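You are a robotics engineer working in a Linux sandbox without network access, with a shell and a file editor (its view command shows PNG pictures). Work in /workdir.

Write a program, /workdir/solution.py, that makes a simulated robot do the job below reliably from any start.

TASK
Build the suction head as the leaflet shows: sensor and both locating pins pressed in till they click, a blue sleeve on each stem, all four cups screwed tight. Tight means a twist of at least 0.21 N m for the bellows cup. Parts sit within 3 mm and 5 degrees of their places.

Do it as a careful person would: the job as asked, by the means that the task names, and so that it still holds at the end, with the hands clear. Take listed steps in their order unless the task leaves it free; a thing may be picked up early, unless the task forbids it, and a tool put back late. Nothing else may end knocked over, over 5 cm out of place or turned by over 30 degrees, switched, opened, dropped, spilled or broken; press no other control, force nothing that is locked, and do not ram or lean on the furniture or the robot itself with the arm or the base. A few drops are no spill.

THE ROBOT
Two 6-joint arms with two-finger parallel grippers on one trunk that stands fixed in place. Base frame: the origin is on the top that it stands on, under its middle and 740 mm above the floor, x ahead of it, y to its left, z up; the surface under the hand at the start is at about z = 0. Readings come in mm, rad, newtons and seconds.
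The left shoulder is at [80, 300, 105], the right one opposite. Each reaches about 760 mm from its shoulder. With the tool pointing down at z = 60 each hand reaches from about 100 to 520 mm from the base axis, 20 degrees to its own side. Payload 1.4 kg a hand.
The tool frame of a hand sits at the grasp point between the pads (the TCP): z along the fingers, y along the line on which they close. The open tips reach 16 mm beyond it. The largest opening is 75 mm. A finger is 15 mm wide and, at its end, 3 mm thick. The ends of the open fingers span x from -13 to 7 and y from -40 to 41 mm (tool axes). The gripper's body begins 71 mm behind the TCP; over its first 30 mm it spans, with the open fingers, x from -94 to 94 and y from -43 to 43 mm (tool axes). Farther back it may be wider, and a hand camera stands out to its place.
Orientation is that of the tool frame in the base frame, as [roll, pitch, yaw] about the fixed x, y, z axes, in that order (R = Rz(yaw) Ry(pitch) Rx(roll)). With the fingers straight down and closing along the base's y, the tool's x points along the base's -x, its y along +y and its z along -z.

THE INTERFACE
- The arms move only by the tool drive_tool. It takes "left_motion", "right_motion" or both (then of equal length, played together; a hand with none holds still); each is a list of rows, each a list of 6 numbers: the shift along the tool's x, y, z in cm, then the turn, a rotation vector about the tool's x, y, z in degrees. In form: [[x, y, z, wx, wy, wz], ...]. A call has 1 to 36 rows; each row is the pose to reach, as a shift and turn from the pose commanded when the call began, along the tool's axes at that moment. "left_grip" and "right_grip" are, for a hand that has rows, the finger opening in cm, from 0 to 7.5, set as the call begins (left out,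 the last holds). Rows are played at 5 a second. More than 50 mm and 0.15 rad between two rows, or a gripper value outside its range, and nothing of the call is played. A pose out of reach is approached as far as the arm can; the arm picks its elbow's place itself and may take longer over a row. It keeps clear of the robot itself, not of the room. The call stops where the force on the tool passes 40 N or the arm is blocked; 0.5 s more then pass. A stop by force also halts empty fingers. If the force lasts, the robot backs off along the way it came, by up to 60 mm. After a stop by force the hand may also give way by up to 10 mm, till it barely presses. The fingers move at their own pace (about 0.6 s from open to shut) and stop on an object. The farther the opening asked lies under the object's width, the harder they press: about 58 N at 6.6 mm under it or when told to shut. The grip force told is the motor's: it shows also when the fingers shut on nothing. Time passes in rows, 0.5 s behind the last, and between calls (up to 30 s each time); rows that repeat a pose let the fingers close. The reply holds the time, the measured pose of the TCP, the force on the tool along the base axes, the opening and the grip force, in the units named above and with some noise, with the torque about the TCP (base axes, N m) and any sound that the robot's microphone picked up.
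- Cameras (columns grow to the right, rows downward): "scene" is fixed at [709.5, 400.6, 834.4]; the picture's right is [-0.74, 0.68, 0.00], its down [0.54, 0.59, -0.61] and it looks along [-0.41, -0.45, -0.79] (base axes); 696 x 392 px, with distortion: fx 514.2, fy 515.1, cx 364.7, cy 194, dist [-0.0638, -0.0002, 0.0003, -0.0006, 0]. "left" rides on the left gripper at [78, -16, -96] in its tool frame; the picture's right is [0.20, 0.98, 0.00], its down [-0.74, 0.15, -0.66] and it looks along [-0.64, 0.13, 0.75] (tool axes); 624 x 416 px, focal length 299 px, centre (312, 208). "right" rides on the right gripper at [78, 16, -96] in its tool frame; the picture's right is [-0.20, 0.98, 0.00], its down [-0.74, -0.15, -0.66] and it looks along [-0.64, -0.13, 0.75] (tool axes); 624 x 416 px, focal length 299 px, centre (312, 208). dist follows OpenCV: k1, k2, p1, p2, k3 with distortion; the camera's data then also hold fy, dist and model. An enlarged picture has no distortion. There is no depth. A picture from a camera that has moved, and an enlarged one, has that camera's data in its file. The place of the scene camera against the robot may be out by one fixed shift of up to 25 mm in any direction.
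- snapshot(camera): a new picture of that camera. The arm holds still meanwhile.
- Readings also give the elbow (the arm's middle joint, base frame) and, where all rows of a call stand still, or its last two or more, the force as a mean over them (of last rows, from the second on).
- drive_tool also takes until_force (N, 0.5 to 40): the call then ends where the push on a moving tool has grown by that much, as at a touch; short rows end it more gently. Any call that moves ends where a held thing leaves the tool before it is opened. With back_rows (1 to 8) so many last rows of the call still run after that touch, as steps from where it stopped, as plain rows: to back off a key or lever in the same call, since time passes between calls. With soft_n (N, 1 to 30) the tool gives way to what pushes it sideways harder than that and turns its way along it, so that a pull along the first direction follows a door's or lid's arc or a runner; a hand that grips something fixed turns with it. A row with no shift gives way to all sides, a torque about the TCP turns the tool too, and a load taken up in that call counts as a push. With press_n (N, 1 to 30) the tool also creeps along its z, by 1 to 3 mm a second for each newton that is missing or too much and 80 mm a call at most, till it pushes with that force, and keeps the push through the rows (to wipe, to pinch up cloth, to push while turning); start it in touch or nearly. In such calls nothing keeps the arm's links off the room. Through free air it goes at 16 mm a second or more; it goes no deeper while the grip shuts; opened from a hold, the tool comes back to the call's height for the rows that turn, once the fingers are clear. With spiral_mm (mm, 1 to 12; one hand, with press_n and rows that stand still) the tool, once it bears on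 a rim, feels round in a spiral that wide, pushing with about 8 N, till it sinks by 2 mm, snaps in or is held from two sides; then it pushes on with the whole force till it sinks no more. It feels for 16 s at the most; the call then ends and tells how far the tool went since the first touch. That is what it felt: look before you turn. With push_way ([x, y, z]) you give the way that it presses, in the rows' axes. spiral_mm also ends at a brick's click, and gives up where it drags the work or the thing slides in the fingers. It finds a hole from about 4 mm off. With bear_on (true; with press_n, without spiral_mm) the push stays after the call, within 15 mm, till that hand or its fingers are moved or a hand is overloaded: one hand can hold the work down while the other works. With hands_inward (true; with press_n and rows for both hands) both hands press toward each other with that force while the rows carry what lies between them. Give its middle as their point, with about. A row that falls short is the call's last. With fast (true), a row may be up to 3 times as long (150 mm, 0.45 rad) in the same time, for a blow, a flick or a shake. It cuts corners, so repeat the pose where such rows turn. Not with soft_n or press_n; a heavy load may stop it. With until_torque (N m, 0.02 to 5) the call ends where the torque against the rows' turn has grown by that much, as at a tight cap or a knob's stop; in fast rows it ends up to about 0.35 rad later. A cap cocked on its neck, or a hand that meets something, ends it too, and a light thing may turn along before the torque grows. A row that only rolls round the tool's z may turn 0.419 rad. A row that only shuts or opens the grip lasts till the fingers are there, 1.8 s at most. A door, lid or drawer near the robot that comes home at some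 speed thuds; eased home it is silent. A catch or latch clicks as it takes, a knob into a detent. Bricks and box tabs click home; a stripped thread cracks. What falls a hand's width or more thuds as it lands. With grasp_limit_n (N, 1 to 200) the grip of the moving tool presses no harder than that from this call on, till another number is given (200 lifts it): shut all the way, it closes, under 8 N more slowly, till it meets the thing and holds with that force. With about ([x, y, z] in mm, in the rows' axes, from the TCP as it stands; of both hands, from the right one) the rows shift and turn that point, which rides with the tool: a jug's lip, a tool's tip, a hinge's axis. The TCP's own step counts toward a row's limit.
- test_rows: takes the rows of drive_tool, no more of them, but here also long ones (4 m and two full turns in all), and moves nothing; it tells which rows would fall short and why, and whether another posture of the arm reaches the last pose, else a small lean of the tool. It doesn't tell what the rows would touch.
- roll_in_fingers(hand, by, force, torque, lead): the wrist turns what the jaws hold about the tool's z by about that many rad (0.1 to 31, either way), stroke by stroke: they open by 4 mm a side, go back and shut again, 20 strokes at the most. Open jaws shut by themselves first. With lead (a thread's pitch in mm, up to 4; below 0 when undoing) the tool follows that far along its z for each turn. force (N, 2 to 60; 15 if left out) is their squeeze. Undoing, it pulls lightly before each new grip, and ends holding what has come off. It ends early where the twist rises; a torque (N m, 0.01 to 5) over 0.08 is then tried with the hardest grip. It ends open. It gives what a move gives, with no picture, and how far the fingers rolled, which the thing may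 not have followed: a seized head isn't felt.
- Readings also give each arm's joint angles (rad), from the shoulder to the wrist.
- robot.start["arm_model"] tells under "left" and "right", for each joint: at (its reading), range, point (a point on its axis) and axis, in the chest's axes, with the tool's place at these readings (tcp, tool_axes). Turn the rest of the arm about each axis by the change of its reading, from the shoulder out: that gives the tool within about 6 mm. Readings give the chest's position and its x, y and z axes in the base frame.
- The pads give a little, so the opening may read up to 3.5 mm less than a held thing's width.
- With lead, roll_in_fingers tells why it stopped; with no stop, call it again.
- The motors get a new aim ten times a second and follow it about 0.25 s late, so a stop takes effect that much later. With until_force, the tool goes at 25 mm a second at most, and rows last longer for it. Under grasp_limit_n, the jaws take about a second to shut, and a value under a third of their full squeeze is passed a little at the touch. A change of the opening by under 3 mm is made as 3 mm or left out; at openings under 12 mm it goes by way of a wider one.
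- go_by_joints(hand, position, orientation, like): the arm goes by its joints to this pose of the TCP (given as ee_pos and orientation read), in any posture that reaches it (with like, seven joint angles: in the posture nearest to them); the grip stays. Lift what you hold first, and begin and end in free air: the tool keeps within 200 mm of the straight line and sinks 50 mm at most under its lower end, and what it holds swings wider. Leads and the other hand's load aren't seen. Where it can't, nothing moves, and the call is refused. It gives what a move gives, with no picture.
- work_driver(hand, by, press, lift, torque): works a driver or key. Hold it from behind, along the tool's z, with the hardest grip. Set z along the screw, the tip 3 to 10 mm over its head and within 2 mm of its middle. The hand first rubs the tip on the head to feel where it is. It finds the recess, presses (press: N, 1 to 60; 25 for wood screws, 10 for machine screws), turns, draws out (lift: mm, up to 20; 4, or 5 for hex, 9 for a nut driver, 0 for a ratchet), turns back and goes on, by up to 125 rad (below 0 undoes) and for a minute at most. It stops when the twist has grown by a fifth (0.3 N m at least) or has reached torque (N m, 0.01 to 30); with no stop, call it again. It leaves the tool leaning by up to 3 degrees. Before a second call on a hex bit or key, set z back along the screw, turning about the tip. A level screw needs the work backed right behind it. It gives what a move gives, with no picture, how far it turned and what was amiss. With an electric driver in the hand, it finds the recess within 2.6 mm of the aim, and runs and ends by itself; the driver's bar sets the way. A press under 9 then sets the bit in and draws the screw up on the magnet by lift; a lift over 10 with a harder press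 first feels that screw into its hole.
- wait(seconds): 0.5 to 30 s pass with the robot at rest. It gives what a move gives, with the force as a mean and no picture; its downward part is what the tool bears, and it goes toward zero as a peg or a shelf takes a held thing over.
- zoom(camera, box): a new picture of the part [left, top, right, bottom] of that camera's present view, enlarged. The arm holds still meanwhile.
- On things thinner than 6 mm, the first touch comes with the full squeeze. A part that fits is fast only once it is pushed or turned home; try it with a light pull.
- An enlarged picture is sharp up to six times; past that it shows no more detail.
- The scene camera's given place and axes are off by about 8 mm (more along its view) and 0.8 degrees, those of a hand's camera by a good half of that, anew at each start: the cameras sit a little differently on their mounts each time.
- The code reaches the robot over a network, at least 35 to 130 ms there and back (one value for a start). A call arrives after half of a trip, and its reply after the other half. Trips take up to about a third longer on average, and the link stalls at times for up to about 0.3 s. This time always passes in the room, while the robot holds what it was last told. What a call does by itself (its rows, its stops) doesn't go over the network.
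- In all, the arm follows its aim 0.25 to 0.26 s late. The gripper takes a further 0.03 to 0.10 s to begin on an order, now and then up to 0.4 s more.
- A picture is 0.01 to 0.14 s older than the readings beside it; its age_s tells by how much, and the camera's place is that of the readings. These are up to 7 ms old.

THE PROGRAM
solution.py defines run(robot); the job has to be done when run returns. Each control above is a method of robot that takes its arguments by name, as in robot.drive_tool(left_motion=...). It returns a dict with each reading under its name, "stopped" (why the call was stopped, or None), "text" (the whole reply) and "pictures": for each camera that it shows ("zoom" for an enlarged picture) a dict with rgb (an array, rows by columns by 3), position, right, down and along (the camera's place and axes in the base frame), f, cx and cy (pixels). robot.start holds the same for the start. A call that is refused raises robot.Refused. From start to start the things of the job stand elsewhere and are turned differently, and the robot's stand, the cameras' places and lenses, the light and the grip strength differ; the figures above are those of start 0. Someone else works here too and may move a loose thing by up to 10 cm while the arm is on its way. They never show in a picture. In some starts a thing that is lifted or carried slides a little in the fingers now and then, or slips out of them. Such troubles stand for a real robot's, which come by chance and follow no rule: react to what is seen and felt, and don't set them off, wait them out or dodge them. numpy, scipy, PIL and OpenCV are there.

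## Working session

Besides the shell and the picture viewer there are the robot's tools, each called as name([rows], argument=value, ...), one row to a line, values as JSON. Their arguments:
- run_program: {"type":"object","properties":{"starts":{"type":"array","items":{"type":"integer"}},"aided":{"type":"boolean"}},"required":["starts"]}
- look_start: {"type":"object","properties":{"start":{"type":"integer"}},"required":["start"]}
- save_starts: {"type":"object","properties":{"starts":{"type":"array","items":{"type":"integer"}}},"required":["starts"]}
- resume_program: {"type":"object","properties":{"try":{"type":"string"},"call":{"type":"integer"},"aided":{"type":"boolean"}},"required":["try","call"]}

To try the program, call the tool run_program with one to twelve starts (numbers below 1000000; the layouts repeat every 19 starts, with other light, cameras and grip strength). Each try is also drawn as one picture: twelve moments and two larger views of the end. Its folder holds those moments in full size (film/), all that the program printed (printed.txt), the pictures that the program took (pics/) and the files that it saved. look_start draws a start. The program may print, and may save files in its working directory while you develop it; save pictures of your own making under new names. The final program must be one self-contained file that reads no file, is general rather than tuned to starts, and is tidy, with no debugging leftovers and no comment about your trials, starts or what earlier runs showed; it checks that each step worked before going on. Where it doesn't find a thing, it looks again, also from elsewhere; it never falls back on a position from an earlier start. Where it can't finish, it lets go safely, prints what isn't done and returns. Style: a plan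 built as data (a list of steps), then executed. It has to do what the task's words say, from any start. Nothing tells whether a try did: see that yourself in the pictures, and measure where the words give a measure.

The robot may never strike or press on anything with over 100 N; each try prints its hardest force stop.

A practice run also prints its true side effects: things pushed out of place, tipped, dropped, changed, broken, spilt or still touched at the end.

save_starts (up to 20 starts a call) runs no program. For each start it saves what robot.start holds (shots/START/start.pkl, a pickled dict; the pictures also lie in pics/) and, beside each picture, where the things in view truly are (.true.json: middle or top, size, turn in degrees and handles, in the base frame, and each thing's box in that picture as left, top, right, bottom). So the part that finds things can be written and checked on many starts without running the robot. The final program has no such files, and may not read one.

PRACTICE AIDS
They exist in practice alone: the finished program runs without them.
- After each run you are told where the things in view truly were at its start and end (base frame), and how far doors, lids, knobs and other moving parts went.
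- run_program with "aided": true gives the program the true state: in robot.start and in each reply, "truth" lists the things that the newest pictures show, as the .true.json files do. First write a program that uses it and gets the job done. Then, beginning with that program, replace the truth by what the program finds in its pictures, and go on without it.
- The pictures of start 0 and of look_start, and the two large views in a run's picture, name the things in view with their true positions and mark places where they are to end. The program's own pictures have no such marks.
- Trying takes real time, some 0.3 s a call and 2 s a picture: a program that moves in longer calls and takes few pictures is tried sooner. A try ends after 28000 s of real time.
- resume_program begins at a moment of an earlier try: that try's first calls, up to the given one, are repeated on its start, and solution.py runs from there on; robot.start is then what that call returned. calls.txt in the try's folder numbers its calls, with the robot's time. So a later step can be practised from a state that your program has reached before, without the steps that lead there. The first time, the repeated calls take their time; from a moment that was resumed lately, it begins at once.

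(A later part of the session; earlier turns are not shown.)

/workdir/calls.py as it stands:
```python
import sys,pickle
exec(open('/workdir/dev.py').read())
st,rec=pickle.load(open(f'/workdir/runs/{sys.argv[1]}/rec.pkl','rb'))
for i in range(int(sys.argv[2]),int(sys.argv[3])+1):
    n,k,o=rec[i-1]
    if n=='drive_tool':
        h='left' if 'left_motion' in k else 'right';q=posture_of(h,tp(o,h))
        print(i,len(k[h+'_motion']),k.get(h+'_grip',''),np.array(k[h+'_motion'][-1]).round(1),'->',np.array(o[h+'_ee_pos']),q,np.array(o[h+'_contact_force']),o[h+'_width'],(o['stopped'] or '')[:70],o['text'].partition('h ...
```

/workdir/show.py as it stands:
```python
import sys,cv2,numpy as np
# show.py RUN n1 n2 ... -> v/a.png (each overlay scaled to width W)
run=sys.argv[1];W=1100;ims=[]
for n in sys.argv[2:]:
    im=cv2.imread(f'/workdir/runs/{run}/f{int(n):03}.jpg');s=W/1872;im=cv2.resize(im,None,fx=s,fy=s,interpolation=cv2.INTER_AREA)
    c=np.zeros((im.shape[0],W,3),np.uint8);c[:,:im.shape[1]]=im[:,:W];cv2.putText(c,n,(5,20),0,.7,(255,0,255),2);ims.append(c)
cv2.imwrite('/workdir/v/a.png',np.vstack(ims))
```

run_program(starts=[409,410,411,412,413,414,415,416,417,418,419,420])

```text
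start 409: the program ran to its end; ended at 1283 s after 667 calls; force stops 0; side effects: none; picture: runs/037_start409/film.png
truly, at the start (base frame, mm): spacer sleeve middle [165.0, -223.0, 11.0], turned -25.0 degrees; spacer sleeve middle [251.0, -133.0, 11.0], turned -75.0 degrees; spacer sleeve middle [312.0, -317.0, 11.0], turned -71.0 degrees; spacer sleeve middle [430.0, -352.0, 11.0], turned -41.0 degrees; bellows cup middle [136.0, -69.0, 19.0], turned -113.0 degrees; bellows cup middle [69.0, -83.0, 19.0], turned -149.0 degrees; bellows cup middle [508.0, -450.0, 19.0], turned -113.0 degrees; bellows cup middle [572.0, -415.0, 19.0], turned -135.0 degrees; locating pin middle [509.0, -213.0, 37.0], turned -148.0 degrees; locating pin middle [567.0, -306.0, 37.0], turned -148.0 degrees; part sensor middle [538.0, -259.0, 36.0], turned -148.0 degrees; leaflet middle [535.0, 23.0, 133.0], turned -45.0 degrees
truly, at the end (base frame, mm): spacer sleeve middle [382.0, -266.0, 69.0], turned -21.0 degrees; spacer sleeve middle [432.0, -215.0, 69.0], turned 22.0 degrees; spacer sleeve middle [336.0, -119.0, 69.0], turned 24.0 degrees; spacer sleeve middle [285.0, -170.0, 69.0], turned 16.0 degrees; bellows cup middle [286.0, -170.0, 98.0], turned -61.0 degrees; bellows cup middle [337.0, -119.0, 98.0], turned -48.0 degrees; bellows cup middle [382.0, -266.0, 98.0], turned 29.0 degrees; bellows cup middle [433.0, -215.0, 98.0], turned -47.0 degrees; locating pin middle [329.0, -222.0, 75.0], turned -3.0 degrees; locating pin middle [389.0, -162.0, 75.0], turned -168.0 degrees; part sensor middle [359.0, -192.0, 74.0], turned -155.0 degrees; pin holder middle [537.0, -260.0, 10.0], turned -58.0 degrees; leaflet middle [535.0, 23.0, 133.0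], turned -45.0 degrees
! other grasp 20 heading 23 slant 0 cost 8.28
! slid [ 0.48 -0.07 -0.53] [0.75 0.18] 0.76 0.78 #132
SETBACK cup (68, 36) the cup is not as it was
The suction head is built.
cpu 72 calls 667

start 410: the program ran to its end; ended at 1270 s after 669 calls; force stops 0; side effects: none; picture: runs/037_start410/film.png
truly, at the start (base frame, mm): spacer sleeve middle [149.0, -120.0, 11.0], turned -73.0 degrees; spacer sleeve middle [307.0, -35.0, 11.0], turned -55.0 degrees; spacer sleeve middle [302.0, -394.0, 11.0], turned -73.0 degrees; spacer sleeve middle [342.0, -326.0, 11.0], turned -33.0 degrees; bellows cup middle [49.0, -129.0, 19.0], turned -123.0 degrees; bellows cup middle [114.0, -9.0, 19.0], turned -171.0 degrees; bellows cup middle [359.0, -447.0, 19.0], turned -147.0 degrees; bellows cup middle [530.0, -407.0, 19.0], turned -152.0 degrees; locating pin middle [489.0, -251.0, 37.0], turned -129.0 degrees; locating pin middle [574.0, -320.0, 37.0], turned -129.0 degrees; part sensor middle [531.0, -286.0, 36.0], turned -129.0 degrees; leaflet middle [558.0, -62.0, 133.0], turned -42.0 degrees
truly, at the end (base frame, mm): spacer sleeve middle [285.0, -170.0, 69.0], turned -97.0 degrees; spacer sleeve middle [381.0, -266.0, 69.0], turned -154.0 degrees; spacer sleeve middle [336.0, -118.0, 69.0], turned -51.0 degrees; spacer sleeve middle [433.0, -216.0, 69.0], turned 4.0 degrees; bellows cup middle [382.0, -266.0, 98.0], turned -140.0 degrees; bellows cup middle [337.0, -119.0, 98.0], turned -104.0 degrees; bellows cup middle [286.0, -170.0, 98.0], turned 4.0 degrees; bellows cup middle [433.0, -215.0, 98.0], turned 43.0 degrees; locating pin middle [329.0, -222.0, 75.0], turned 96.0 degrees; locating pin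 middle [389.0, -163.0, 75.0], turned -140.0 degrees; part sensor middle [359.0, -192.0, 74.0], turned 1.0 degrees; pin holder middle [531.0, -286.0, 10.0], turned -39.0 degrees; leaflet middle [558.0, -62.0, 133.0], turned -42.0 degrees
! other grasp 0 heading -127 slant 0 cost 7.35
The suction head is built.
cpu 69 calls 669

start 411: the program ran to its end; ended at 1273 s after 649 calls; force stops 0; side effects: none; picture: runs/037_start411/film.png
truly, at the start (base frame, mm): spacer sleeve middle [148.0, -184.0, 11.0], turned -84.0 degrees; spacer sleeve middle [292.0, -149.0, 11.0], turned -114.0 degrees; spacer sleeve middle [306.0, -356.0, 11.0], turned -84.0 degrees; spacer sleeve middle [351.0, -433.0, 11.0], turned -85.0 degrees; bellows cup middle [169.0, 5.0, 19.0], turned -170.0 degrees; bellows cup middle [372.0, 12.0, 19.0], turned 145.0 degrees; bellows cup middle [169.0, -429.0, 19.0], turned -162.0 degrees; bellows cup middle [259.0, -529.0, 19.0], turned 143.0 degrees; locating pin middle [472.0, -465.0, 37.0], turned 164.0 degrees; locating pin middle [440.0, -571.0, 37.0], turned 164.0 degrees; part sensor middle [456.0, -518.0, 36.0], turned 164.0 degrees; pin holder middle [456.0, -518.0, 10.0], turned -106.0 degrees
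truly, at the end (base frame, mm): spacer sleeve middle [404.0, -172.0, 69.0], turned -8.0 degrees; spacer sleeve middle [403.0, -308.0, 69.0], turned 58.0 degrees; spacer sleeve middle [332.0, -309.0, 69.0], turned 38.0 degrees; spacer sleeve middle [332.0, -172.0, 69.0], turned -31.0 degrees; bellows cup middle [332.0, -308.0, 98.0], turned 116.0 degrees; bellows cup middle [404.0, -172.0, 98.0], turned -175.0 degrees; bellows cup middle [332.0, -172.0, 98.0], turned 0.0 degrees; bellows cup middle [404.0, -308.0, 98.0], turned -162.0 degrees; locating pin middle [326.0, -240.0, 75.0], turned 62.0 degrees; locating pin middle [409.0, -240.0, 75.0], turned -172.0 degrees; part sensor middle [368.0, -240.0, 74.0], turned -166.0 degrees; leaflet middle [584.0, -138.0, 133.0], turned -91.0 degrees; pin holder middle [456.0, -518.0, 10.0], turned -106.0 degrees
The suction head is built.
cpu 67 calls 649

start 412: the program ran to its end; ended at 1376 s after 751 calls; force stops 0; side effects: none; picture: runs/037_start412/film.png
truly, at the start (base frame, mm): spacer sleeve middle [201.0, -177.0, 11.0], turned -70.0 degrees; spacer sleeve middle [249.0, -192.0, 11.0], turned -12.0 degrees; spacer sleeve middle [308.0, -381.0, 11.0], turned -26.0 degrees; spacer sleeve middle [500.0, -329.0, 11.0], turned -42.0 degrees; bellows cup middle [151.0, -199.0, 19.0], turned -117.0 degrees; bellows cup middle [120.0, -88.0, 19.0], turned -133.0 degrees; bellows cup middle [460.0, -494.0, 19.0], turned -172.0 degrees; bellows cup middle [543.0, -447.0, 19.0], turned -140.0 degrees; locating pin middle [581.0, -270.0, 37.0], turned -131.0 degrees; locating pin middle [664.0, -342.0, 37.0], turned -131.0 degrees; part sensor middle [623.0, -306.0, 36.0], turned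 -131.0 degrees; leaflet middle [433.0, -17.0, 133.0], turned -32.0 degrees
truly, at the end (base frame, mm): spacer sleeve middle [382.0, -266.0, 69.0], turned 167.0 degrees; spacer sleeve middle [432.0, -215.0, 69.0], turned 2.0 degrees; spacer sleeve middle [286.0, -169.0, 69.0], turned 33.0 degrees; spacer sleeve middle [337.0, -118.0, 69.0], turned 27.0 degrees; bellows cup middle [337.0, -119.0, 98.0], turned -128.0 degrees; bellows cup middle [286.0, -170.0, 98.0], turned -80.0 degrees; bellows cup middle [382.0, -266.0, 98.0], turned -47.0 degrees; bellows cup middle [433.0, -215.0, 98.0], turned -85.0 degrees; locating pin middle [329.0, -222.0, 75.0], turned -90.0 degrees; locating pin middle [389.0, -163.0, 75.0], turned -171.0 degrees; part sensor middle [359.0, -192.0, 74.0], turned -151.0 degrees; leaflet middle [433.0, -17.0, 133.0], turned -32.0 degrees; pin holder middle [622.0, -306.0, 10.0], turned -41.0 degrees
! other grasp 43 heading 36 slant 0 cost 12.23
! slid [ 0.79 -0.25 -1.03] [-0.21 -2.64] 0.69 0.72 #17
SETBACK sensor (0, 0) the right arm stopped: stopped in row 3 (right hand): the arm was blocked; the commanded pose is now the measured one
! other grasp 0 heading -128 slant 0 cost 6.61
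SETBACK cup (68, -36) the cup is no longer under the fingers
! other grasp 0 heading -85 slant 0 cost 6.49
! other grasp 28 heading 13 slant 0 cost 11.65
The suction head is built.
cpu 80 calls 751

start 413: the program ran to its end; ended at 1215 s after 658 calls; force stops 0; side effects: none; picture: runs/037_start413/film.png
truly, at the start (base frame, mm): spacer sleeve middle [263.0, -201.0, 11.0], turned -44.0 degrees; spacer sleeve middle [161.0, -112.0, 11.0], turned -76.0 degrees; spacer sleeve middle [373.0, -405.0, 11.0], turned -69.0 degrees; spacer sleeve middle [435.0, -376.0, 11.0], turned -76.0 degrees; bellows cup middle [84.0, -90.0, 19.0], turned -157.0 degrees; bellows cup middle [252.0, -8.0, 19.0], turned -168.0 degrees; bellows cup middle [361.0, -497.0, 19.0], turned -100.0 degrees; bellows cup middle [456.0, -445.0, 19.0], turned -153.0 degrees; locating pin middle [475.0, -221.0, 37.0], turned -104.0 degrees; locating pin middle [581.0, -248.0, 37.0], turned -104.0 degrees; part sensor middle [528.0, -234.0, 36.0], turned -104.0 degrees; pin holder middle [528.0, -234.0, 10.0], turned -14.0 degrees; leaflet middle [535.0, 19.0, 133.0], turned -43.0 degrees
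truly, at the end (base frame, mm): spacer sleeve middle [433.0, -214.0, 69.0], turned -24.0 degrees; spacer sleeve middle [285.0, -170.0, 69.0], turned -96.0 degrees; spacer sleeve middle [382.0, -266.0, 69.0], turned -89.0 degrees; spacer sleeve middle [336.0, -118.0, 69.0], turned -51.0 degrees; bellows cup middle [433.0, -215.0, 98.0], turned -156.0 degrees; bellows cup middle [286.0, -170.0, 98.0], turned -101.0 degrees; bellows cup middle [382.0, -266.0, 98.0], turned -38.0 degrees; bellows cup middle [337.0, -119.0, 98.0], turned -3.0 degrees; locating pin middle [329.0, -222.0, 75.0], turned 164.0 degrees; locating pin middle [389.0, -163.0, 75.0], turned -76.0 degrees; part sensor middle [359.0, -192.0, 74.0], turned 32.0 degrees; pin holder middle [527.0, -235.0, 10.0], turned -14.0 degrees; leaflet middle [535.0, 19.0, 133.0], turned -43.0 degrees
! slid [ 0.07 -0.16 -0.39] [0.67 0.71] 0.58 0.61 #19
! slid [ 0.19  0.05 -0.24] [-0.66 -0.01] 0.83 0.84 #118
The suction head is built.
cpu 76 calls 658

start 414: the program ran to its end; ended at 1231 s after 630 calls; force stops 0; side effects: none; picture: runs/037_start414/film.png
truly, at the start (base frame, mm): spacer sleeve middle [196.0, -147.0, 11.0], turned -74.0 degrees; spacer sleeve middle [255.0, -95.0, 11.0], turned -18.0 degrees; spacer sleeve middle [473.0, -392.0, 11.0], turned -76.0 degrees; spacer sleeve middle [432.0, -322.0, 11.0], turned -20.0 degrees; bellows cup middle [119.0, -174.0, 19.0], turned -173.0 degrees; bellows cup middle [306.0, -22.0, 19.0], turned -160.0 degrees; bellows cup middle [587.0, -414.0, 19.0], turned -107.0 degrees; bellows cup middle [525.0, -453.0, 19.0], turned -162.0 degrees; locating pin middle [475.0, -232.0, 37.0], turned -104.0 degrees; locating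 pin middle [582.0, -258.0, 37.0], turned -104.0 degrees; part sensor middle [528.0, -245.0, 36.0], turned -104.0 degrees; leaflet middle [517.0, 34.0, 133.0], turned -44.0 degrees
truly, at the end (base frame, mm): spacer sleeve middle [285.0, -170.0, 69.0], turned -116.0 degrees; spacer sleeve middle [432.0, -215.0, 69.0], turned 124.0 degrees; spacer sleeve middle [382.0, -266.0, 69.0], turned -90.0 degrees; spacer sleeve middle [336.0, -119.0, 69.0], turned 76.0 degrees; bellows cup middle [337.0, -119.0, 98.0], turned -73.0 degrees; bellows cup middle [286.0, -170.0, 98.0], turned -83.0 degrees; bellows cup middle [433.0, -215.0, 98.0], turned -27.0 degrees; bellows cup middle [382.0, -266.0, 98.0], turned -91.0 degrees; locating pin middle [330.0, -222.0, 75.0], turned -165.0 degrees; locating pin middle [389.0, -163.0, 75.0], turned -74.0 degrees; part sensor middle [359.0, -192.0, 74.0], turned 34.0 degrees; pin holder middle [528.0, -245.0, 10.0], turned -14.0 degrees; leaflet middle [517.0, 34.0, 133.0], turned -44.0 degrees
! other grasp 20 heading -24 slant 0 cost 9.85
The suction head is built.
cpu 67 calls 630

start 415: the program ran to its end; ended at 1271 s after 661 calls; force stops 0; side effects: none; picture: runs/037_start415/film.png
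truly, at the start (base frame, mm): spacer sleeve middle [218.0, -185.0, 11.0], turned -41.0 degrees; spacer sleeve middle [156.0, -136.0, 11.0], turned -82.0 degrees; spacer sleeve middle [329.0, -302.0, 11.0], turned -56.0 degrees; spacer sleeve middle [368.0, -341.0, 11.0], turned -34.0 degrees; bellows cup middle [169.0, 20.0, 19.0], turned -126.0 degrees; bellows cup middle [425.0, -510.0, 19.0], turned -168.0 degrees; bellows cup middle [509.0, -383.0, 19.0], turned -165.0 degrees; locating pin middle [553.0, -318.0, 37.0], turned -132.0 degrees; locating pin middle [635.0, -391.0, 37.0], turned -132.0 degrees; part sensor middle [594.0, -354.0, 36.0], turned -132.0 degrees; leaflet middle [456.0, -16.0, 133.0], turned -57.0 degrees
truly, at the end (base frame, mm): spacer sleeve middle [432.0, -214.0, 69.0], turned 79.0 degrees; spacer sleeve middle [285.0, -169.0, 69.0], turned -101.0 degrees; spacer sleeve middle [382.0, -265.0, 69.0], turned 64.0 degrees; spacer sleeve middle [336.0, -118.0, 69.0], turned 69.0 degrees; bellows cup middle [382.0, -266.0, 98.0], turned -134.0 degrees; bellows cup middle [337.0, -119.0, 98.0], turned -69.0 degrees; bellows cup middle [286.0, -170.0, 98.0], turned -14.0 degrees; bellows cup middle [433.0, -215.0, 98.0], turned -38.0 degrees; locating pin middle [329.0, -222.0, 75.0], turned -113.0 degrees; locating pin middle [389.0, -162.0, 75.0], turned -176.0 degrees; part sensor middle [359.0, -192.0, 74.0], turned -92.0 degrees; leaflet middle [456.0, -16.0, 133.0], turned -57.0 degrees; pin holder middle [594.0, -354.0, 10.0], turned -41.0 degrees
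The suction head is built.
cpu 72 calls 661

start 416: the program ran to its end; ended at 1354 s after 729 calls; force stops 0; side effects: none; picture: runs/037_start416/film.png
truly, at the start (base frame, mm): spacer sleeve middle [404.0, 0.0, 11.0], turned -57.0 degrees; spacer sleeve middle [277.0, -118.0, 11.0], turned -121.0 degrees; spacer sleeve middle [229.0, -436.0, 11.0], turned -127.0 degrees; spacer sleeve middle [295.0, -363.0, 11.0], turned -62.0 degrees; bellows cup middle [166.0, -113.0, 19.0], turned -141.0 degrees; bellows cup middle [339.0, 28.0, 19.0], turned -163.0 degrees; bellows cup middle [293.0, -493.0, 19.0], turned 166.0 degrees; bellows cup middle [421.0, -391.0, 19.0], turned 173.0 degrees; locating pin middle [502.0, -442.0, 37.0], turned 173.0 degrees; locating pin middle [489.0, -551.0, 37.0], turned 173.0 degrees; part sensor middle [495.0, -496.0, 36.0], turned 173.0 degrees; pin holder middle [495.0, -496.0, 10.0], turned -97.0 degrees; leaflet middle [582.0, -66.0, 133.0], turned -92.0 degrees
truly, at the end (base frame, mm): spacer sleeve middle [404.0, -308.0, 69.0], turned -48.0 degrees; spacer sleeve middle [404.0, -172.0, 69.0], turned -98.0 degrees; spacer sleeve middle [332.0, -172.0, 69.0], turned -100.0 degrees; spacer sleeve middle [332.0, -308.0, 69.0], turned 28.0 degrees; bellows cup middle [332.0, -308.0, 98.0], turned 154.0 degrees; bellows cup middle [404.0, -172.0, 98.0], turned 160.0 degrees; bellows cup middle [332.0, -172.0, 98.0], turned -44.0 degrees; bellows cup middle [404.0, -308.0, 98.0], turned -160.0 degrees; locating pin middle [326.0, -240.0, 75.0], turned -161.0 degrees; locating pin middle [410.0, -240.0, 75.0], turned -167.0 degrees; part sensor middle [368.0, -240.0, 74.0], turned -168.0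 degrees; leaflet middle [582.0, -66.0, 133.0], turned -92.0 degrees; pin holder middle [495.0, -496.0, 10.0], turned -97.0 degrees
SETBACK cup (-68, 36) a pose is out of reach
! slid [ 0.77  0.09 -6.57] [-0.25 -4.28] 0.32 0.76 #172
The suction head is built.
cpu 110 calls 729

start 417: the program ran to its end; ended at 1290 s after 713 calls; force stops 0; side effects: none; picture: runs/037_start417/film.png
truly, at the start (base frame, mm): spacer sleeve middle [353.0, 398.0, 11.0], turned -63.0 degrees; spacer sleeve middle [207.0, 326.0, 11.0], turned -89.0 degrees; spacer sleeve middle [147.0, 101.0, 11.0], turned -73.0 degrees; bellows cup middle [231.0, 470.0, 19.0], turned 172.0 degrees; bellows cup middle [297.0, 490.0, 19.0], turned -166.0 degrees; bellows cup middle [143.0, 47.0, 19.0], turned -147.0 degrees; bellows cup middle [438.0, -49.0, 19.0], turned 169.0 degrees; locating pin middle [413.0, 131.0, 37.0], turned -163.0 degrees; locating pin middle [445.0, 26.0, 37.0], turned -163.0 degrees; part sensor middle [429.0, 79.0, 36.0], turned -163.0 degrees; leaflet middle [594.0, 286.0, 133.0], turned -89.0 degrees; pin holder middle [429.0, 79.0, 10.0], turned -73.0 degrees
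truly, at the end (base frame, mm): spacer sleeve middle [353.0, 278.0, 69.0], turned -81.0 degrees; spacer sleeve middle [354.0, 142.0, 69.0], turned -172.0 degrees; spacer sleeve middle [282.0, 142.0, 69.0], turned -153.0 degrees; spacer sleeve middle [282.0, 278.0, 69.0], turned -26.0 degrees; bellows cup middle [282.0, 142.0, 98.0], turned 105.0 degrees; bellows cup middle [354.0, 278.0, 98.0], turned -115.0 degrees; bellows cup middle [282.0, 278.0, 98.0], turned 14.0 degrees; bellows cup middle [354.0, 142.0, 98.0], turned -129.0 degrees; locating pin middle [276.0, 210.0, 75.0], turned 85.0 degrees; locating pin middle [360.0, 210.0, 75.0], turned -31.0 degrees; part sensor middle [318.0, 210.0, 74.0], turned 165.0 degrees; pin holder middle [429.0, 79.0, 10.0], turned -73.0 degrees; leaflet middle [594.0, 286.0, 133.0], turned -89.0 degrees
! slid [ 1.05  0.28 -0.49] [-0.61  0.85] 0.56 0.58 #41
! slid [-0.54  0.16  0.36] [-0.58 -0.16] 0.73 0.77 #88
The suction head is built.
cpu 86 calls 713

start 418: the program ran to its end; ended at 1456 s after 764 calls; force stops 0; side effects: none; picture: runs/037_start418/film.png
truly, at the start (base frame, mm): spacer sleeve middle [498.0, 76.0, 11.0], turned 171.0 degrees; spacer sleeve middle [538.0, -44.0, 11.0], turned -178.0 degrees; spacer sleeve middle [278.0, 68.0, 11.0], turned -176.0 degrees; spacer sleeve middle [211.0, 36.0, 11.0], turned -164.0 degrees; bellows cup middle [623.0, 10.0, 19.0], turned 122.0 degrees; bellows cup middle [616.0, -59.0, 19.0], turned 78.0 degrees; bellows cup middle [181.0, 94.0, 19.0], turned 69.0 degrees; bellows cup middle [87.0, 72.0, 19.0], turned 54.0 degrees; locating pin middle [260.0, -161.0, 37.0], turned 73.0 degrees; locating pin middle [154.0, -129.0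, 37.0], turned 73.0 degrees; part sensor middle [207.0, -145.0, 36.0], turned 73.0 degrees; leaflet middle [436.0, -341.0, 133.0], turned -177.0 degrees; pin holder middle [207.0, -145.0, 10.0], turned 163.0 degrees
truly, at the end (base frame, mm): spacer sleeve middle [292.0, -104.0, 69.0], turned -161.0 degrees; spacer sleeve middle [292.0, -32.0, 69.0], turned 54.0 degrees; spacer sleeve middle [428.0, -32.0, 69.0], turned 32.0 degrees; spacer sleeve middle [427.0, -104.0, 69.0], turned 70.0 degrees; bellows cup middle [292.0, -104.0, 98.0], turned -156.0 degrees; bellows cup middle [292.0, -32.0, 98.0], turned 139.0 degrees; bellows cup middle [428.0, -32.0, 98.0], turned 71.0 degrees; bellows cup middle [428.0, -104.0, 98.0], turned 29.0 degrees; locating pin middle [360.0, -110.0, 75.0], turned 54.0 degrees; locating pin middle [359.0, -26.0, 75.0], turned 144.0 degrees; part sensor middle [360.0, -68.0, 74.0], turned 101.0 degrees; pin holder middle [207.0, -145.0, 10.0], turned 163.0 degrees; leaflet middle [436.0, -341.0, 133.0], turned -177.0 degrees
! set down [159.29 -26.79   0.  ] heading 70 tip 0
! missed cup
The suction head is built.
cpu 81 calls 764

start 419: the program ran to its end; ended at 1146 s after 613 calls; force stops 0; side effects: none; picture: runs/037_start419/film.png
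truly, at the start (base frame, mm): spacer sleeve middle [245.0, -185.0, 11.0], turned -81.0 degrees; spacer sleeve middle [172.0, -136.0, 11.0], turned -111.0 degrees; spacer sleeve middle [320.0, -530.0, 11.0], turned -102.0 degrees; spacer sleeve middle [255.0, -426.0, 11.0], turned -53.0 degrees; bellows cup middle [366.0, -139.0, 19.0], turned 153.0 degrees; bellows cup middle [379.0, 14.0, 19.0], turned 179.0 degrees; bellows cup middle [177.0, -436.0, 19.0], turned -159.0 degrees; bellows cup middle [211.0, -547.0, 19.0], turned 164.0 degrees; locating pin middle [418.0, -363.0, 37.0], turned 162.0 degrees; locating pin middle [384.0, -468.0, 37.0], turned 162.0 degrees; part sensor middle [401.0, -416.0, 36.0], turned 162.0 degrees; pin holder middle [401.0, -416.0, 10.0], turned -108.0 degrees
truly, at the end (base frame, mm): spacer sleeve middle [353.0, -358.0, 69.0], turned 168.0 degrees; spacer sleeve middle [282.0, -222.0, 69.0], turned -121.0 degrees; spacer sleeve middle [354.0, -222.0, 69.0], turned -54.0 degrees; spacer sleeve middle [282.0, -358.0, 69.0], turned 3.0 degrees; bellows cup middle [282.0, -222.0, 98.0], turned -123.0 degrees; bellows cup middle [354.0, -358.0, 98.0], turned -144.0 degrees; bellows cup middle [282.0, -358.0, 98.0], turned -115.0 degrees; bellows cup middle [354.0, -222.0, 98.0], turned -55.0 degrees; locating pin middle [360.0, -290.0, 75.0], turned -136.0 degrees; locating pin middle [276.0, -290.0, 75.0], turned -53.0 degrees; part sensor middle [318.0, -290.0, 74.0], turned -162.0 degrees; pin holder middle [401.0, -416.0, 10.0], turned -108.0 degrees; leaflet middle [582.0, -183.0, 133.0], turned -94.0 degrees
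The suction head is built.
cpu 60 calls 613

start 420: the program ran to its end; ended at 1596 s after 873 calls; force stops 0; side effects: none; picture: runs/037_start420/film.png
truly, at the start (base frame, mm): spacer sleeve middle [222.0, -119.0, 11.0], turned -46.0 degrees; spacer sleeve middle [286.0, -8.0, 11.0], turned -46.0 degrees; spacer sleeve middle [368.0, -359.0, 11.0], turned -51.0 degrees; spacer sleeve middle [434.0, -344.0, 11.0], turned -47.0 degrees; bellows cup middle [65.0, -66.0, 19.0], turned -127.0 degrees; bellows cup middle [200.0, 16.0, 19.0], turned -150.0 degrees; bellows cup middle [415.0, -467.0, 19.0], turned -100.0 degrees; bellows cup middle [570.0, -404.0, 19.0], turned -159.0 degrees; locating pin middle [490.0, -239.0, 37.0], turned -133.0 degrees; locating pin middle [570.0, -313.0, 37.0], turned -133.0 degrees; part sensor middle [530.0, -276.0, 36.0], turned -133.0 degrees; leaflet middle [490.0, 12.0, 133.0], turned -49.0 degrees
truly, at the end (base frame, mm): spacer sleeve middle [382.0, -266.0, 69.0], turned -167.0 degrees; spacer sleeve middle [432.0, -215.0, 69.0], turned 124.0 degrees; spacer sleeve middle [336.0, -119.0, 69.0], turned 13.0 degrees; spacer sleeve middle [285.0, -170.0, 69.0], turned 2.0 degrees; bellows cup middle [382.0, -266.0, 98.0], turned 164.0 degrees; bellows cup middle [337.0, -119.0, 98.0], turned -148.0 degrees; bellows cup middle [286.0, -170.0, 98.0], turned 57.0 degrees; bellows cup middle [433.0, -215.0, 98.0], turned 56.0 degrees; locating pin middle [329.0, -222.0, 75.0], turned 155.0 degrees; locating pin middle [389.0, -163.0, 75.0], turned -146.0 degrees; part sensor middle [359.0, -192.0, 74.0], turned -5.0 degrees; pin holder middle [531.0, -276.0, 10.0], turned -42.0 degrees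; leaflet middle [490.0, 12.0, 133.0], turned -49.0 degrees
! slid [ 1.17 -0.42 -0.19] [-0.58  0.58] 0.61 0.62 #14
! slid [-1.03  0.1   1.29] [-0.32  0.93] 0.63 0.73 #48
SETBACK locating pin (0, 42) the locating pin is not home on its seat
! other grasp 20 heading 67 slant 0 cost 10.13
! other grasp -26 heading -12 slant 0 cost 15.23
! slid [-0.07  0.25 -1.74] [-0.54 -2.64] 0.36 0.79 #158
SETBACK cup (68, 36) the cup is not made out in the fingers
SETBACK cup (68, 36) the cup is not made out in the fingers
SETBACK cup (68, 36) the cup is not made out in the fingers
! set down [187.74  32.03   0.  ] heading 69 tip 0
! set down [187.74  32.03   0.  ] heading 153 tip -106
SETBACK cup (68, 36) the right arm stopped: stopped in row 10 (right hand): the held thing left the tool; the commanded pose is now the measured one
lost 0.00 [-279.97   27.25   92.19] : thud
! slid [-1.37  0.27 -1.87] [-0.48  0.09] 0.53 0.58 #207
! slid [ 1.21 -0.1   0.58] [-0.34 -2.36] 0.66 0.80 #210
The suction head is built.
cpu 138 calls 873
```

```bash
cd /workdir; cp -r src src_037; ctx(){ L=runs/$1/log.txt; n=$(grep -n "$2" $L | head -1 | cut -d: -f1); sed -n "$((n-$3)),$((n+$4))p" $L | cut -c1-165; echo; }; ctx 037_start420 "not home" 13 14; ctx 037_start420 "not made out" 8 26
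```

```text
[144]   lowered 5.00 1.00 [-0.23  0.53 -2.36] [-0.41 -0.01] [-0.4 -0.6  2.1] 
[145]   lowered 8.00 1.00 [-0.11  0.81 -4.09] [-0.46 -0.11] [0.5 0.5 4. ] 
[146]   lowered 12 2 [ 0.25  0.94 -7.02] [-0.84 -0.1 ] [0.5 1.5 5.5] 
[147]   lowered 12 6 [-0.65  0.81 -8.86] [-0.98 -0.21] [0.1 1.7 7.9] 
[148]   lowered 12 10 [ -1.58   1.54 -10.12] [-0.98 -0.46] [ 0.4  1.4 12.7] 
[149]   lowered 12 15 [ -1.32   1.71 -14.34] [-0.85 -0.21] [ 0.8  0.9 14.8] : snap
[154]   plate [ 1.07 -1.33  1.2 ] [-0.3  -0.5  -0.21] 0.78 484 #56
[154]   on seat -12.00 [-0.2   0.01 -2.27] 0.63 66 #57
[154]   on seat -12 [-0.2   0.01 -2.27] 0.63 66 #58
[154]   on seat -8 [-0.02 -0.25 -1.49] 0.67 124
[154]   on seat -4 [-0.15 -0.12 -3.61] 0.42 78
[154]   on seat 0 [-0.41  0.07 -2.93] 0.46 85
[154] checked locating pin 2.51
[154] SETBACK locating pin (0, 42) the locating pin is not home on its seat
[158]   plate [ 0.49 -1.12  0.56] [-0.29 -0.24 -0.13] 0.81 511 #59
[158]   on seat -9.49 [-0.25 -0.02 -1.82] 0.62 87 #60
[158]   on seat -12 [-0.24 -0.1  -1.92] 0.57 59
[158]   on seat -8 [-0.15 -0.14 -2.42] 0.61 85
[158]   on seat -4 [-0.18 -0.25 -4.28] 0.56 79
[158]   on seat 0 [-0.49  0.02 -3.62] 0.46 65
[161]   plate [0.38 0.02 0.15] [ 0.17  0.11 -0.23] 0.72 572 #61
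[167]   lowered 12 2 [ 0.03  4.37 -9.63] [-0.04 -1.  ] [0.8 0.2 6.6] 
[168]   lowered 12 6 [  0.19   4.43 -10.05] [-0.07 -1.12] [ 3.   1.1 12. ] 
[169]   lowered 12 10 [ -0.51   4.77 -10.72] [-0.15 -1.38] [ 1.9  0.4 14.6] 
[170]   lowered 12 15 [ -0.55   4.67 -11.26] [-0.22 -1.6 ] [ 2.3 -0.1 19.5] 
[171]   lowered 12 20 [ -0.17   4.84 -11.9 ] [-0.27 -1.77] [ 2.9  0.4 23.2] 
[172]   lowered 12 25 [ -0.78   3.74 -14.29] [-0.27 -1.77] [ 2.1  0.6 26.6] 
[173]   lowered 12 30 [  0.2    4.69 -13.21] [-0.3  -1.88] [ 0.4  0.4 26. ] 

[640]   part cup [ 571.17 -404.74    0.  ] 0.00 [ 0.27 -0.7   2.97 -0.  ] 0.67 286 #167
[646]   part cup [ 571.43 -405.44    2.97] 0.00 [ 0.74  2.12  3.13 -0.  ] 0.69 303 #168
[646]   poised [-0.3  -2.7  -0.03]
[650]   part cup [ 572.17 -403.31    3.13] 0.00 [-0.03  0.82  2.72 -0.  ] 0.68 296 #169
[650]   poised [ 0.91 -1.26  5.45]
[651]   down [0.66 0.65 1.46] [ 0.2 -0.8  0.7]
[652]   closed 30.10 [-2.2  0.8 -0.1]
[656]   grip [-0.15  0.13 -0.05] [0.01 0.33] 0.36 113 | [  5.89   0.09 -22.62] [0.09 1.05] 0.42 #170
[656] SETBACK cup (68, 36) the cup is not made out in the fingers
[657]   held 27.60 [ 0.11 -0.13 28.54] 
[661]   grip [-0.24  0.21 -0.1 ] [0.04 0.87] 0.37 114 | [  5.91   0.13 -22.61] [-0.01  1.29] 0.41 #171
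[661] SETBACK cup (68, 36) the cup is not made out in the fingers
[662]   held 27.60 [ 0.17  0.03 28.26] 
[666]   grip [-0.22  0.11  0.03] [0.06 0.38] 0.32 101 | [  6.2   0.1 -22.9] [0.14 1.43] 0.43 #172
[666] SETBACK cup (68, 36) the cup is not made out in the fingers
[667]   held 27.60 [-0.6   0.1  29.02] 
[668] ! set down [187.74  32.03   0.  ] heading 69 tip 0
[671]   grip [-0.89  0.16 -0.08] [-0.02 -0.01] 0.27 84 | [  6.05   0.04 -21.97] [ 0.21 -0.64] 0.33 #173
[674]   lowered 0.50 2.50 [ 3.09  7.05 39.83] [-0.28 -1.27] [0.6 0.5 1.7] 
[677] leaflet 0.14 [490.  16.] -48.00
[678]  lookout right [ 301.96 -251.23   10.  ] 0.61
[680] recognised cup [ 555. -313.   20.] [ 541. -312.   21.] [(0.28, 43, 337, 90), (0.27, 58, 169, 90), (0.24, 48, 225, 90)] #174
[682] recognised cup [ 367. -341.    0.] [ 388. -338.    0.] [(0.27, 43, 78, 90), (0.2, 34, 262, 90), (0.19, 32, 258, 90)] #175
[683] recognised cup [ 391. -350.    0.] [ 391. -362.   -0.] [(0.25, 43, 258, 90), (0.2, 32, 78, 90), (0.2, 32, 79, 90)] #176
[684] recognised cup [ 415. -353.    0.] [ 415. -368.    0.] [(0.16, 27, 257, 90), (0.15, 24, 80, 90), (0.08, 14, 72, 90)] #177
[685]  lookout right [ 414.1 -137.1   10. ] 0.61
[687] recognised cup [ 483. -229.   20.] [ 496. -230.   20.] [(0.37, 58, 50, 90), (0.36, 63, 193, 90), (0.34, 65, 219, 90)] #178
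[688] recognised cup [ 522. -265.   20.] [ 534. -242.   20.] [(0.32, 62, 225, 90), (0.31, 57, 49, 90), (0.28, 53, 288, 90)] #179
[689] recognised cup [ 561. -301.   20.] [ 549. -280.   18.] [(0.3, 60, 44, 90), (0.27, 47, 320, 90), (0.26, 51, 208, 90)] #180
[691] recognised cup [ 556. -218.    0.] [ 533. -199.   -0.] [(0.26, 47, 182, 90), (0.25, 43, 272, 90), (0.23, 39, 312, 90)] #181
[692] recognised cup [ 580. -221.    0.] [ 569. -218.   -0.] [(0.23, 39, 272, 90), (0.23, 39, 311, 90), (0.22, 37, 311, 90)] #182
[693] recognised cup [ 604. -224.    0.] [ 573. -221.   -0.] [(0.16, 25, 92, 90), (0.14, 22, 248, 90), (0.13, 22, 76, 90)] #183
[694]  lookout right [ 300.97 -138.1    10.  ] 0.61
[696] recognised cup [ 513. -268.   20.] [ 498. -257.   20.] [(0.3, 58, 174, 90), (0.28, 47, 290, 90), (0.27, 52, 193, 90)] #184
[697] recognised cup [ 552. -301.   20.] [ 530. -281.   19.] [(0.26, 52, 114, 90), (0.22, 38, 17, 90), (0.22, 32, 315, 90)] #185
```

```bash
cd /workdir && python show.py 037_start420 58 168 170; python calls.py 037_start420 647 676 | cut -c1-190 | grep -v "^6[67][0-9] .*snap" | head -20;  L=runs/037_start420/log.txt; awk -F'[][]' '$2>=173 && $2<=185' $L | cut -c1-120; grep -n "^\[6[23][0-9]\] cup" $L | cut -c1-120
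```

```text
647 7  [-0.1  0.2 -0.2 -0.6  0.3 -0.3] -> [ 567.7 -406.4   63.8] [-0.19  0.84  0.89  1.02 -0.04  0.04] [ 3.4 -0.4 -0.5] 44.6  
648 3  [-0.1  0.1  0.1  0.3 -0.2  0.4] -> [ 569.7 -405.7   68. ] [-0.19  0.83  0.88  1.02 -0.05  0.03] [-0.9  0.4 -0.3] 44.6  
651 16  [ 2.3  0.5  4.7 -0.6  1.6 -0.6] -> [ 569.6 -403.7   27.5] [-0.18  0.84  1.04  0.87 -0.04  0.03] [ 0.2 -0.8  0.7] 44.6  
652 3 0.0 [0. 0. 0. 0. 0. 0.] -> [ 569.6 -404.2   25.8] [-0.18  0.84  1.04  0.86 -0.05  0.03] [-2.2  0.8 -0.1] 30.1  
653 20  [-3.2 -0.8 -7.3  0.8 -2.4  0.3] -> [ 568.9 -406.1  102.2] [-0.19  0.81  0.79  1.1  -0.05  0.03] [-3.7  2.1 -1.7] 30.1  
654 27  [ 13.1  16.5 -11.9 -37.1  -2.8 -94.3] -> [ 436.1 -213.   138.4] [0.21 0.36 1.32 1.33 0.3  1.37] [0.7 0.6 0.4] 27.6  
657 2  [0. 0. 0. 0. 0. 0.] -> [ 436.  -212.9  138.4] [0.21 0.36 1.33 1.33 0.3  1.37] [2.4 0.7 0.4] 27.6  
658 7  [-0.4 -0.6 -1.7 -0.   0.   0.3] -> [ 437.5 -213.5  159.7] [0.2  0.38 1.22 1.42 0.3  1.37] [-1.7 -0.5 -2. ] 27.6  
659 3  [ 0.4  0.5  1.5  0.8  0.4 -1. ] -> [ 436.  -212.7  138.3] [0.21 0.35 1.34 1.32 0.3  1.38] [2.  1.3 1.1] 27.6  
662 2  [0. 0. 0. 0. 0. 0.] -> [ 436.  -212.7  138.3] [0.21 0.35 1.34 1.32 0.3  1.38] [ 2.5 -0.4 -0.6] 27.6  
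663 7  [-0.3 -0.4 -1.7 -0.7  0.1  0.6] -> [ 435.9 -213.5  161.6] [0.21 0.37 1.23 1.41 0.3  1.38] [-1.7  0.8 -1.6] 27.6  
664 3  [ 0.4  0.3  1.7  0.5 -0.9 -0.2] -> [ 435.9 -212.2  138.7] [0.21 0.36 1.33 1.33 0.31 1.38] [2.4 0.3 0.4] 27.6  
667 2  [0. 0. 0. 0. 0. 0.] -> [ 435.6 -212.3  138.9] [0.21 0.36 1.33 1.33 0.31 1.38] [2.3 0.1 1. ] 27.6  
668 7  [-0.6 -0.3 -1.6 -0.8  0.1  0.3] -> [ 435.9 -212.1  160.6] [0.21 0.37 1.23 1.41 0.31 1.38] [-2.3  0.  -1.4] 27.6  
669 34  [-24.   24.7  12.5   6.3  -3.8  20.1] -> [186.9  48.5 101.1] [ 1.24  0.17  1.74  0.82 -0.04  0.01] [0.5 1.9 0.2] 27.6  
672 19  [ 2.7  0.3  6.3 -0.2  1.  -0.9] -> [190.5  56.8  68.8] [ 1.24  0.2   1.84  0.66 -0.03  0.02] [0.3 0.  0.5] 27.6  
673 15  [2.  0.2 2.6 0.3 1.3 0.5] -> [190.5  56.7  68.8] [ 1.24  0.2   1.84  0.66 -0.03  0.02] [ 0.3 -0.4  0.1] 27.6  
674 22  [ 2.6  0.3  4.  -0.   1.8 -0.1] -> [190.5  56.7  68.7] [ 1.24  0.2   1.84  0.66 -0.03  0.02] [0.6 0.5 1.7] 27.6  
675 3  [-2.4 -0.3 -4.1  0.  -1.8  0.1] -> [191.3  55.5  97.3] [ 1.24  0.2   1.72  0.81 -0.03  0.03] [-0.3  0.4 -1.5] 27.6  
676 3 4.0 [0. 0. 0. 0. 0. 0.] -> [191.6  56.  100.2] [ 1.23  0.19  1.73  0.8  -0.03  0.04] [ 0.3  0.9 -0.7] 39.7  
[173]   lowered 12 30 [  0.2    4.69 -13.21] [-0.3  -1.88] [ 0.4  0.4 26. ] 
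[174]   lowered 12 35 [ -1.15   3.89 -16.54] [-0.19 -1.49] [-0.5  0.4 28.4] 
[179]   plate [ 0.04 -0.12 -0.29] [ 0.09  0.07 -0.08] 0.80 455 #62
[179]   on seat -12.00 [-0.1  -0.18  0.48] 0.96 138 #63
[179] checked locating pin 0.48
[180] leaflet 0.38 [490.  16.] -48.00
[180] sleeve right [ 433. -345.    0.] lean 0 tip 0 slant 0 heading -7 cost 1.79
[183]   part sleeve [ 433.17 -344.74    0.  ] 0.00 [ 1.19 -1.74  0.34 -0.  ] 0.99 219 #64
379:[637] cup right [ 571. -405.    0.] lean 20 tip 0 slant 0 heading -12 cost 7.07
```

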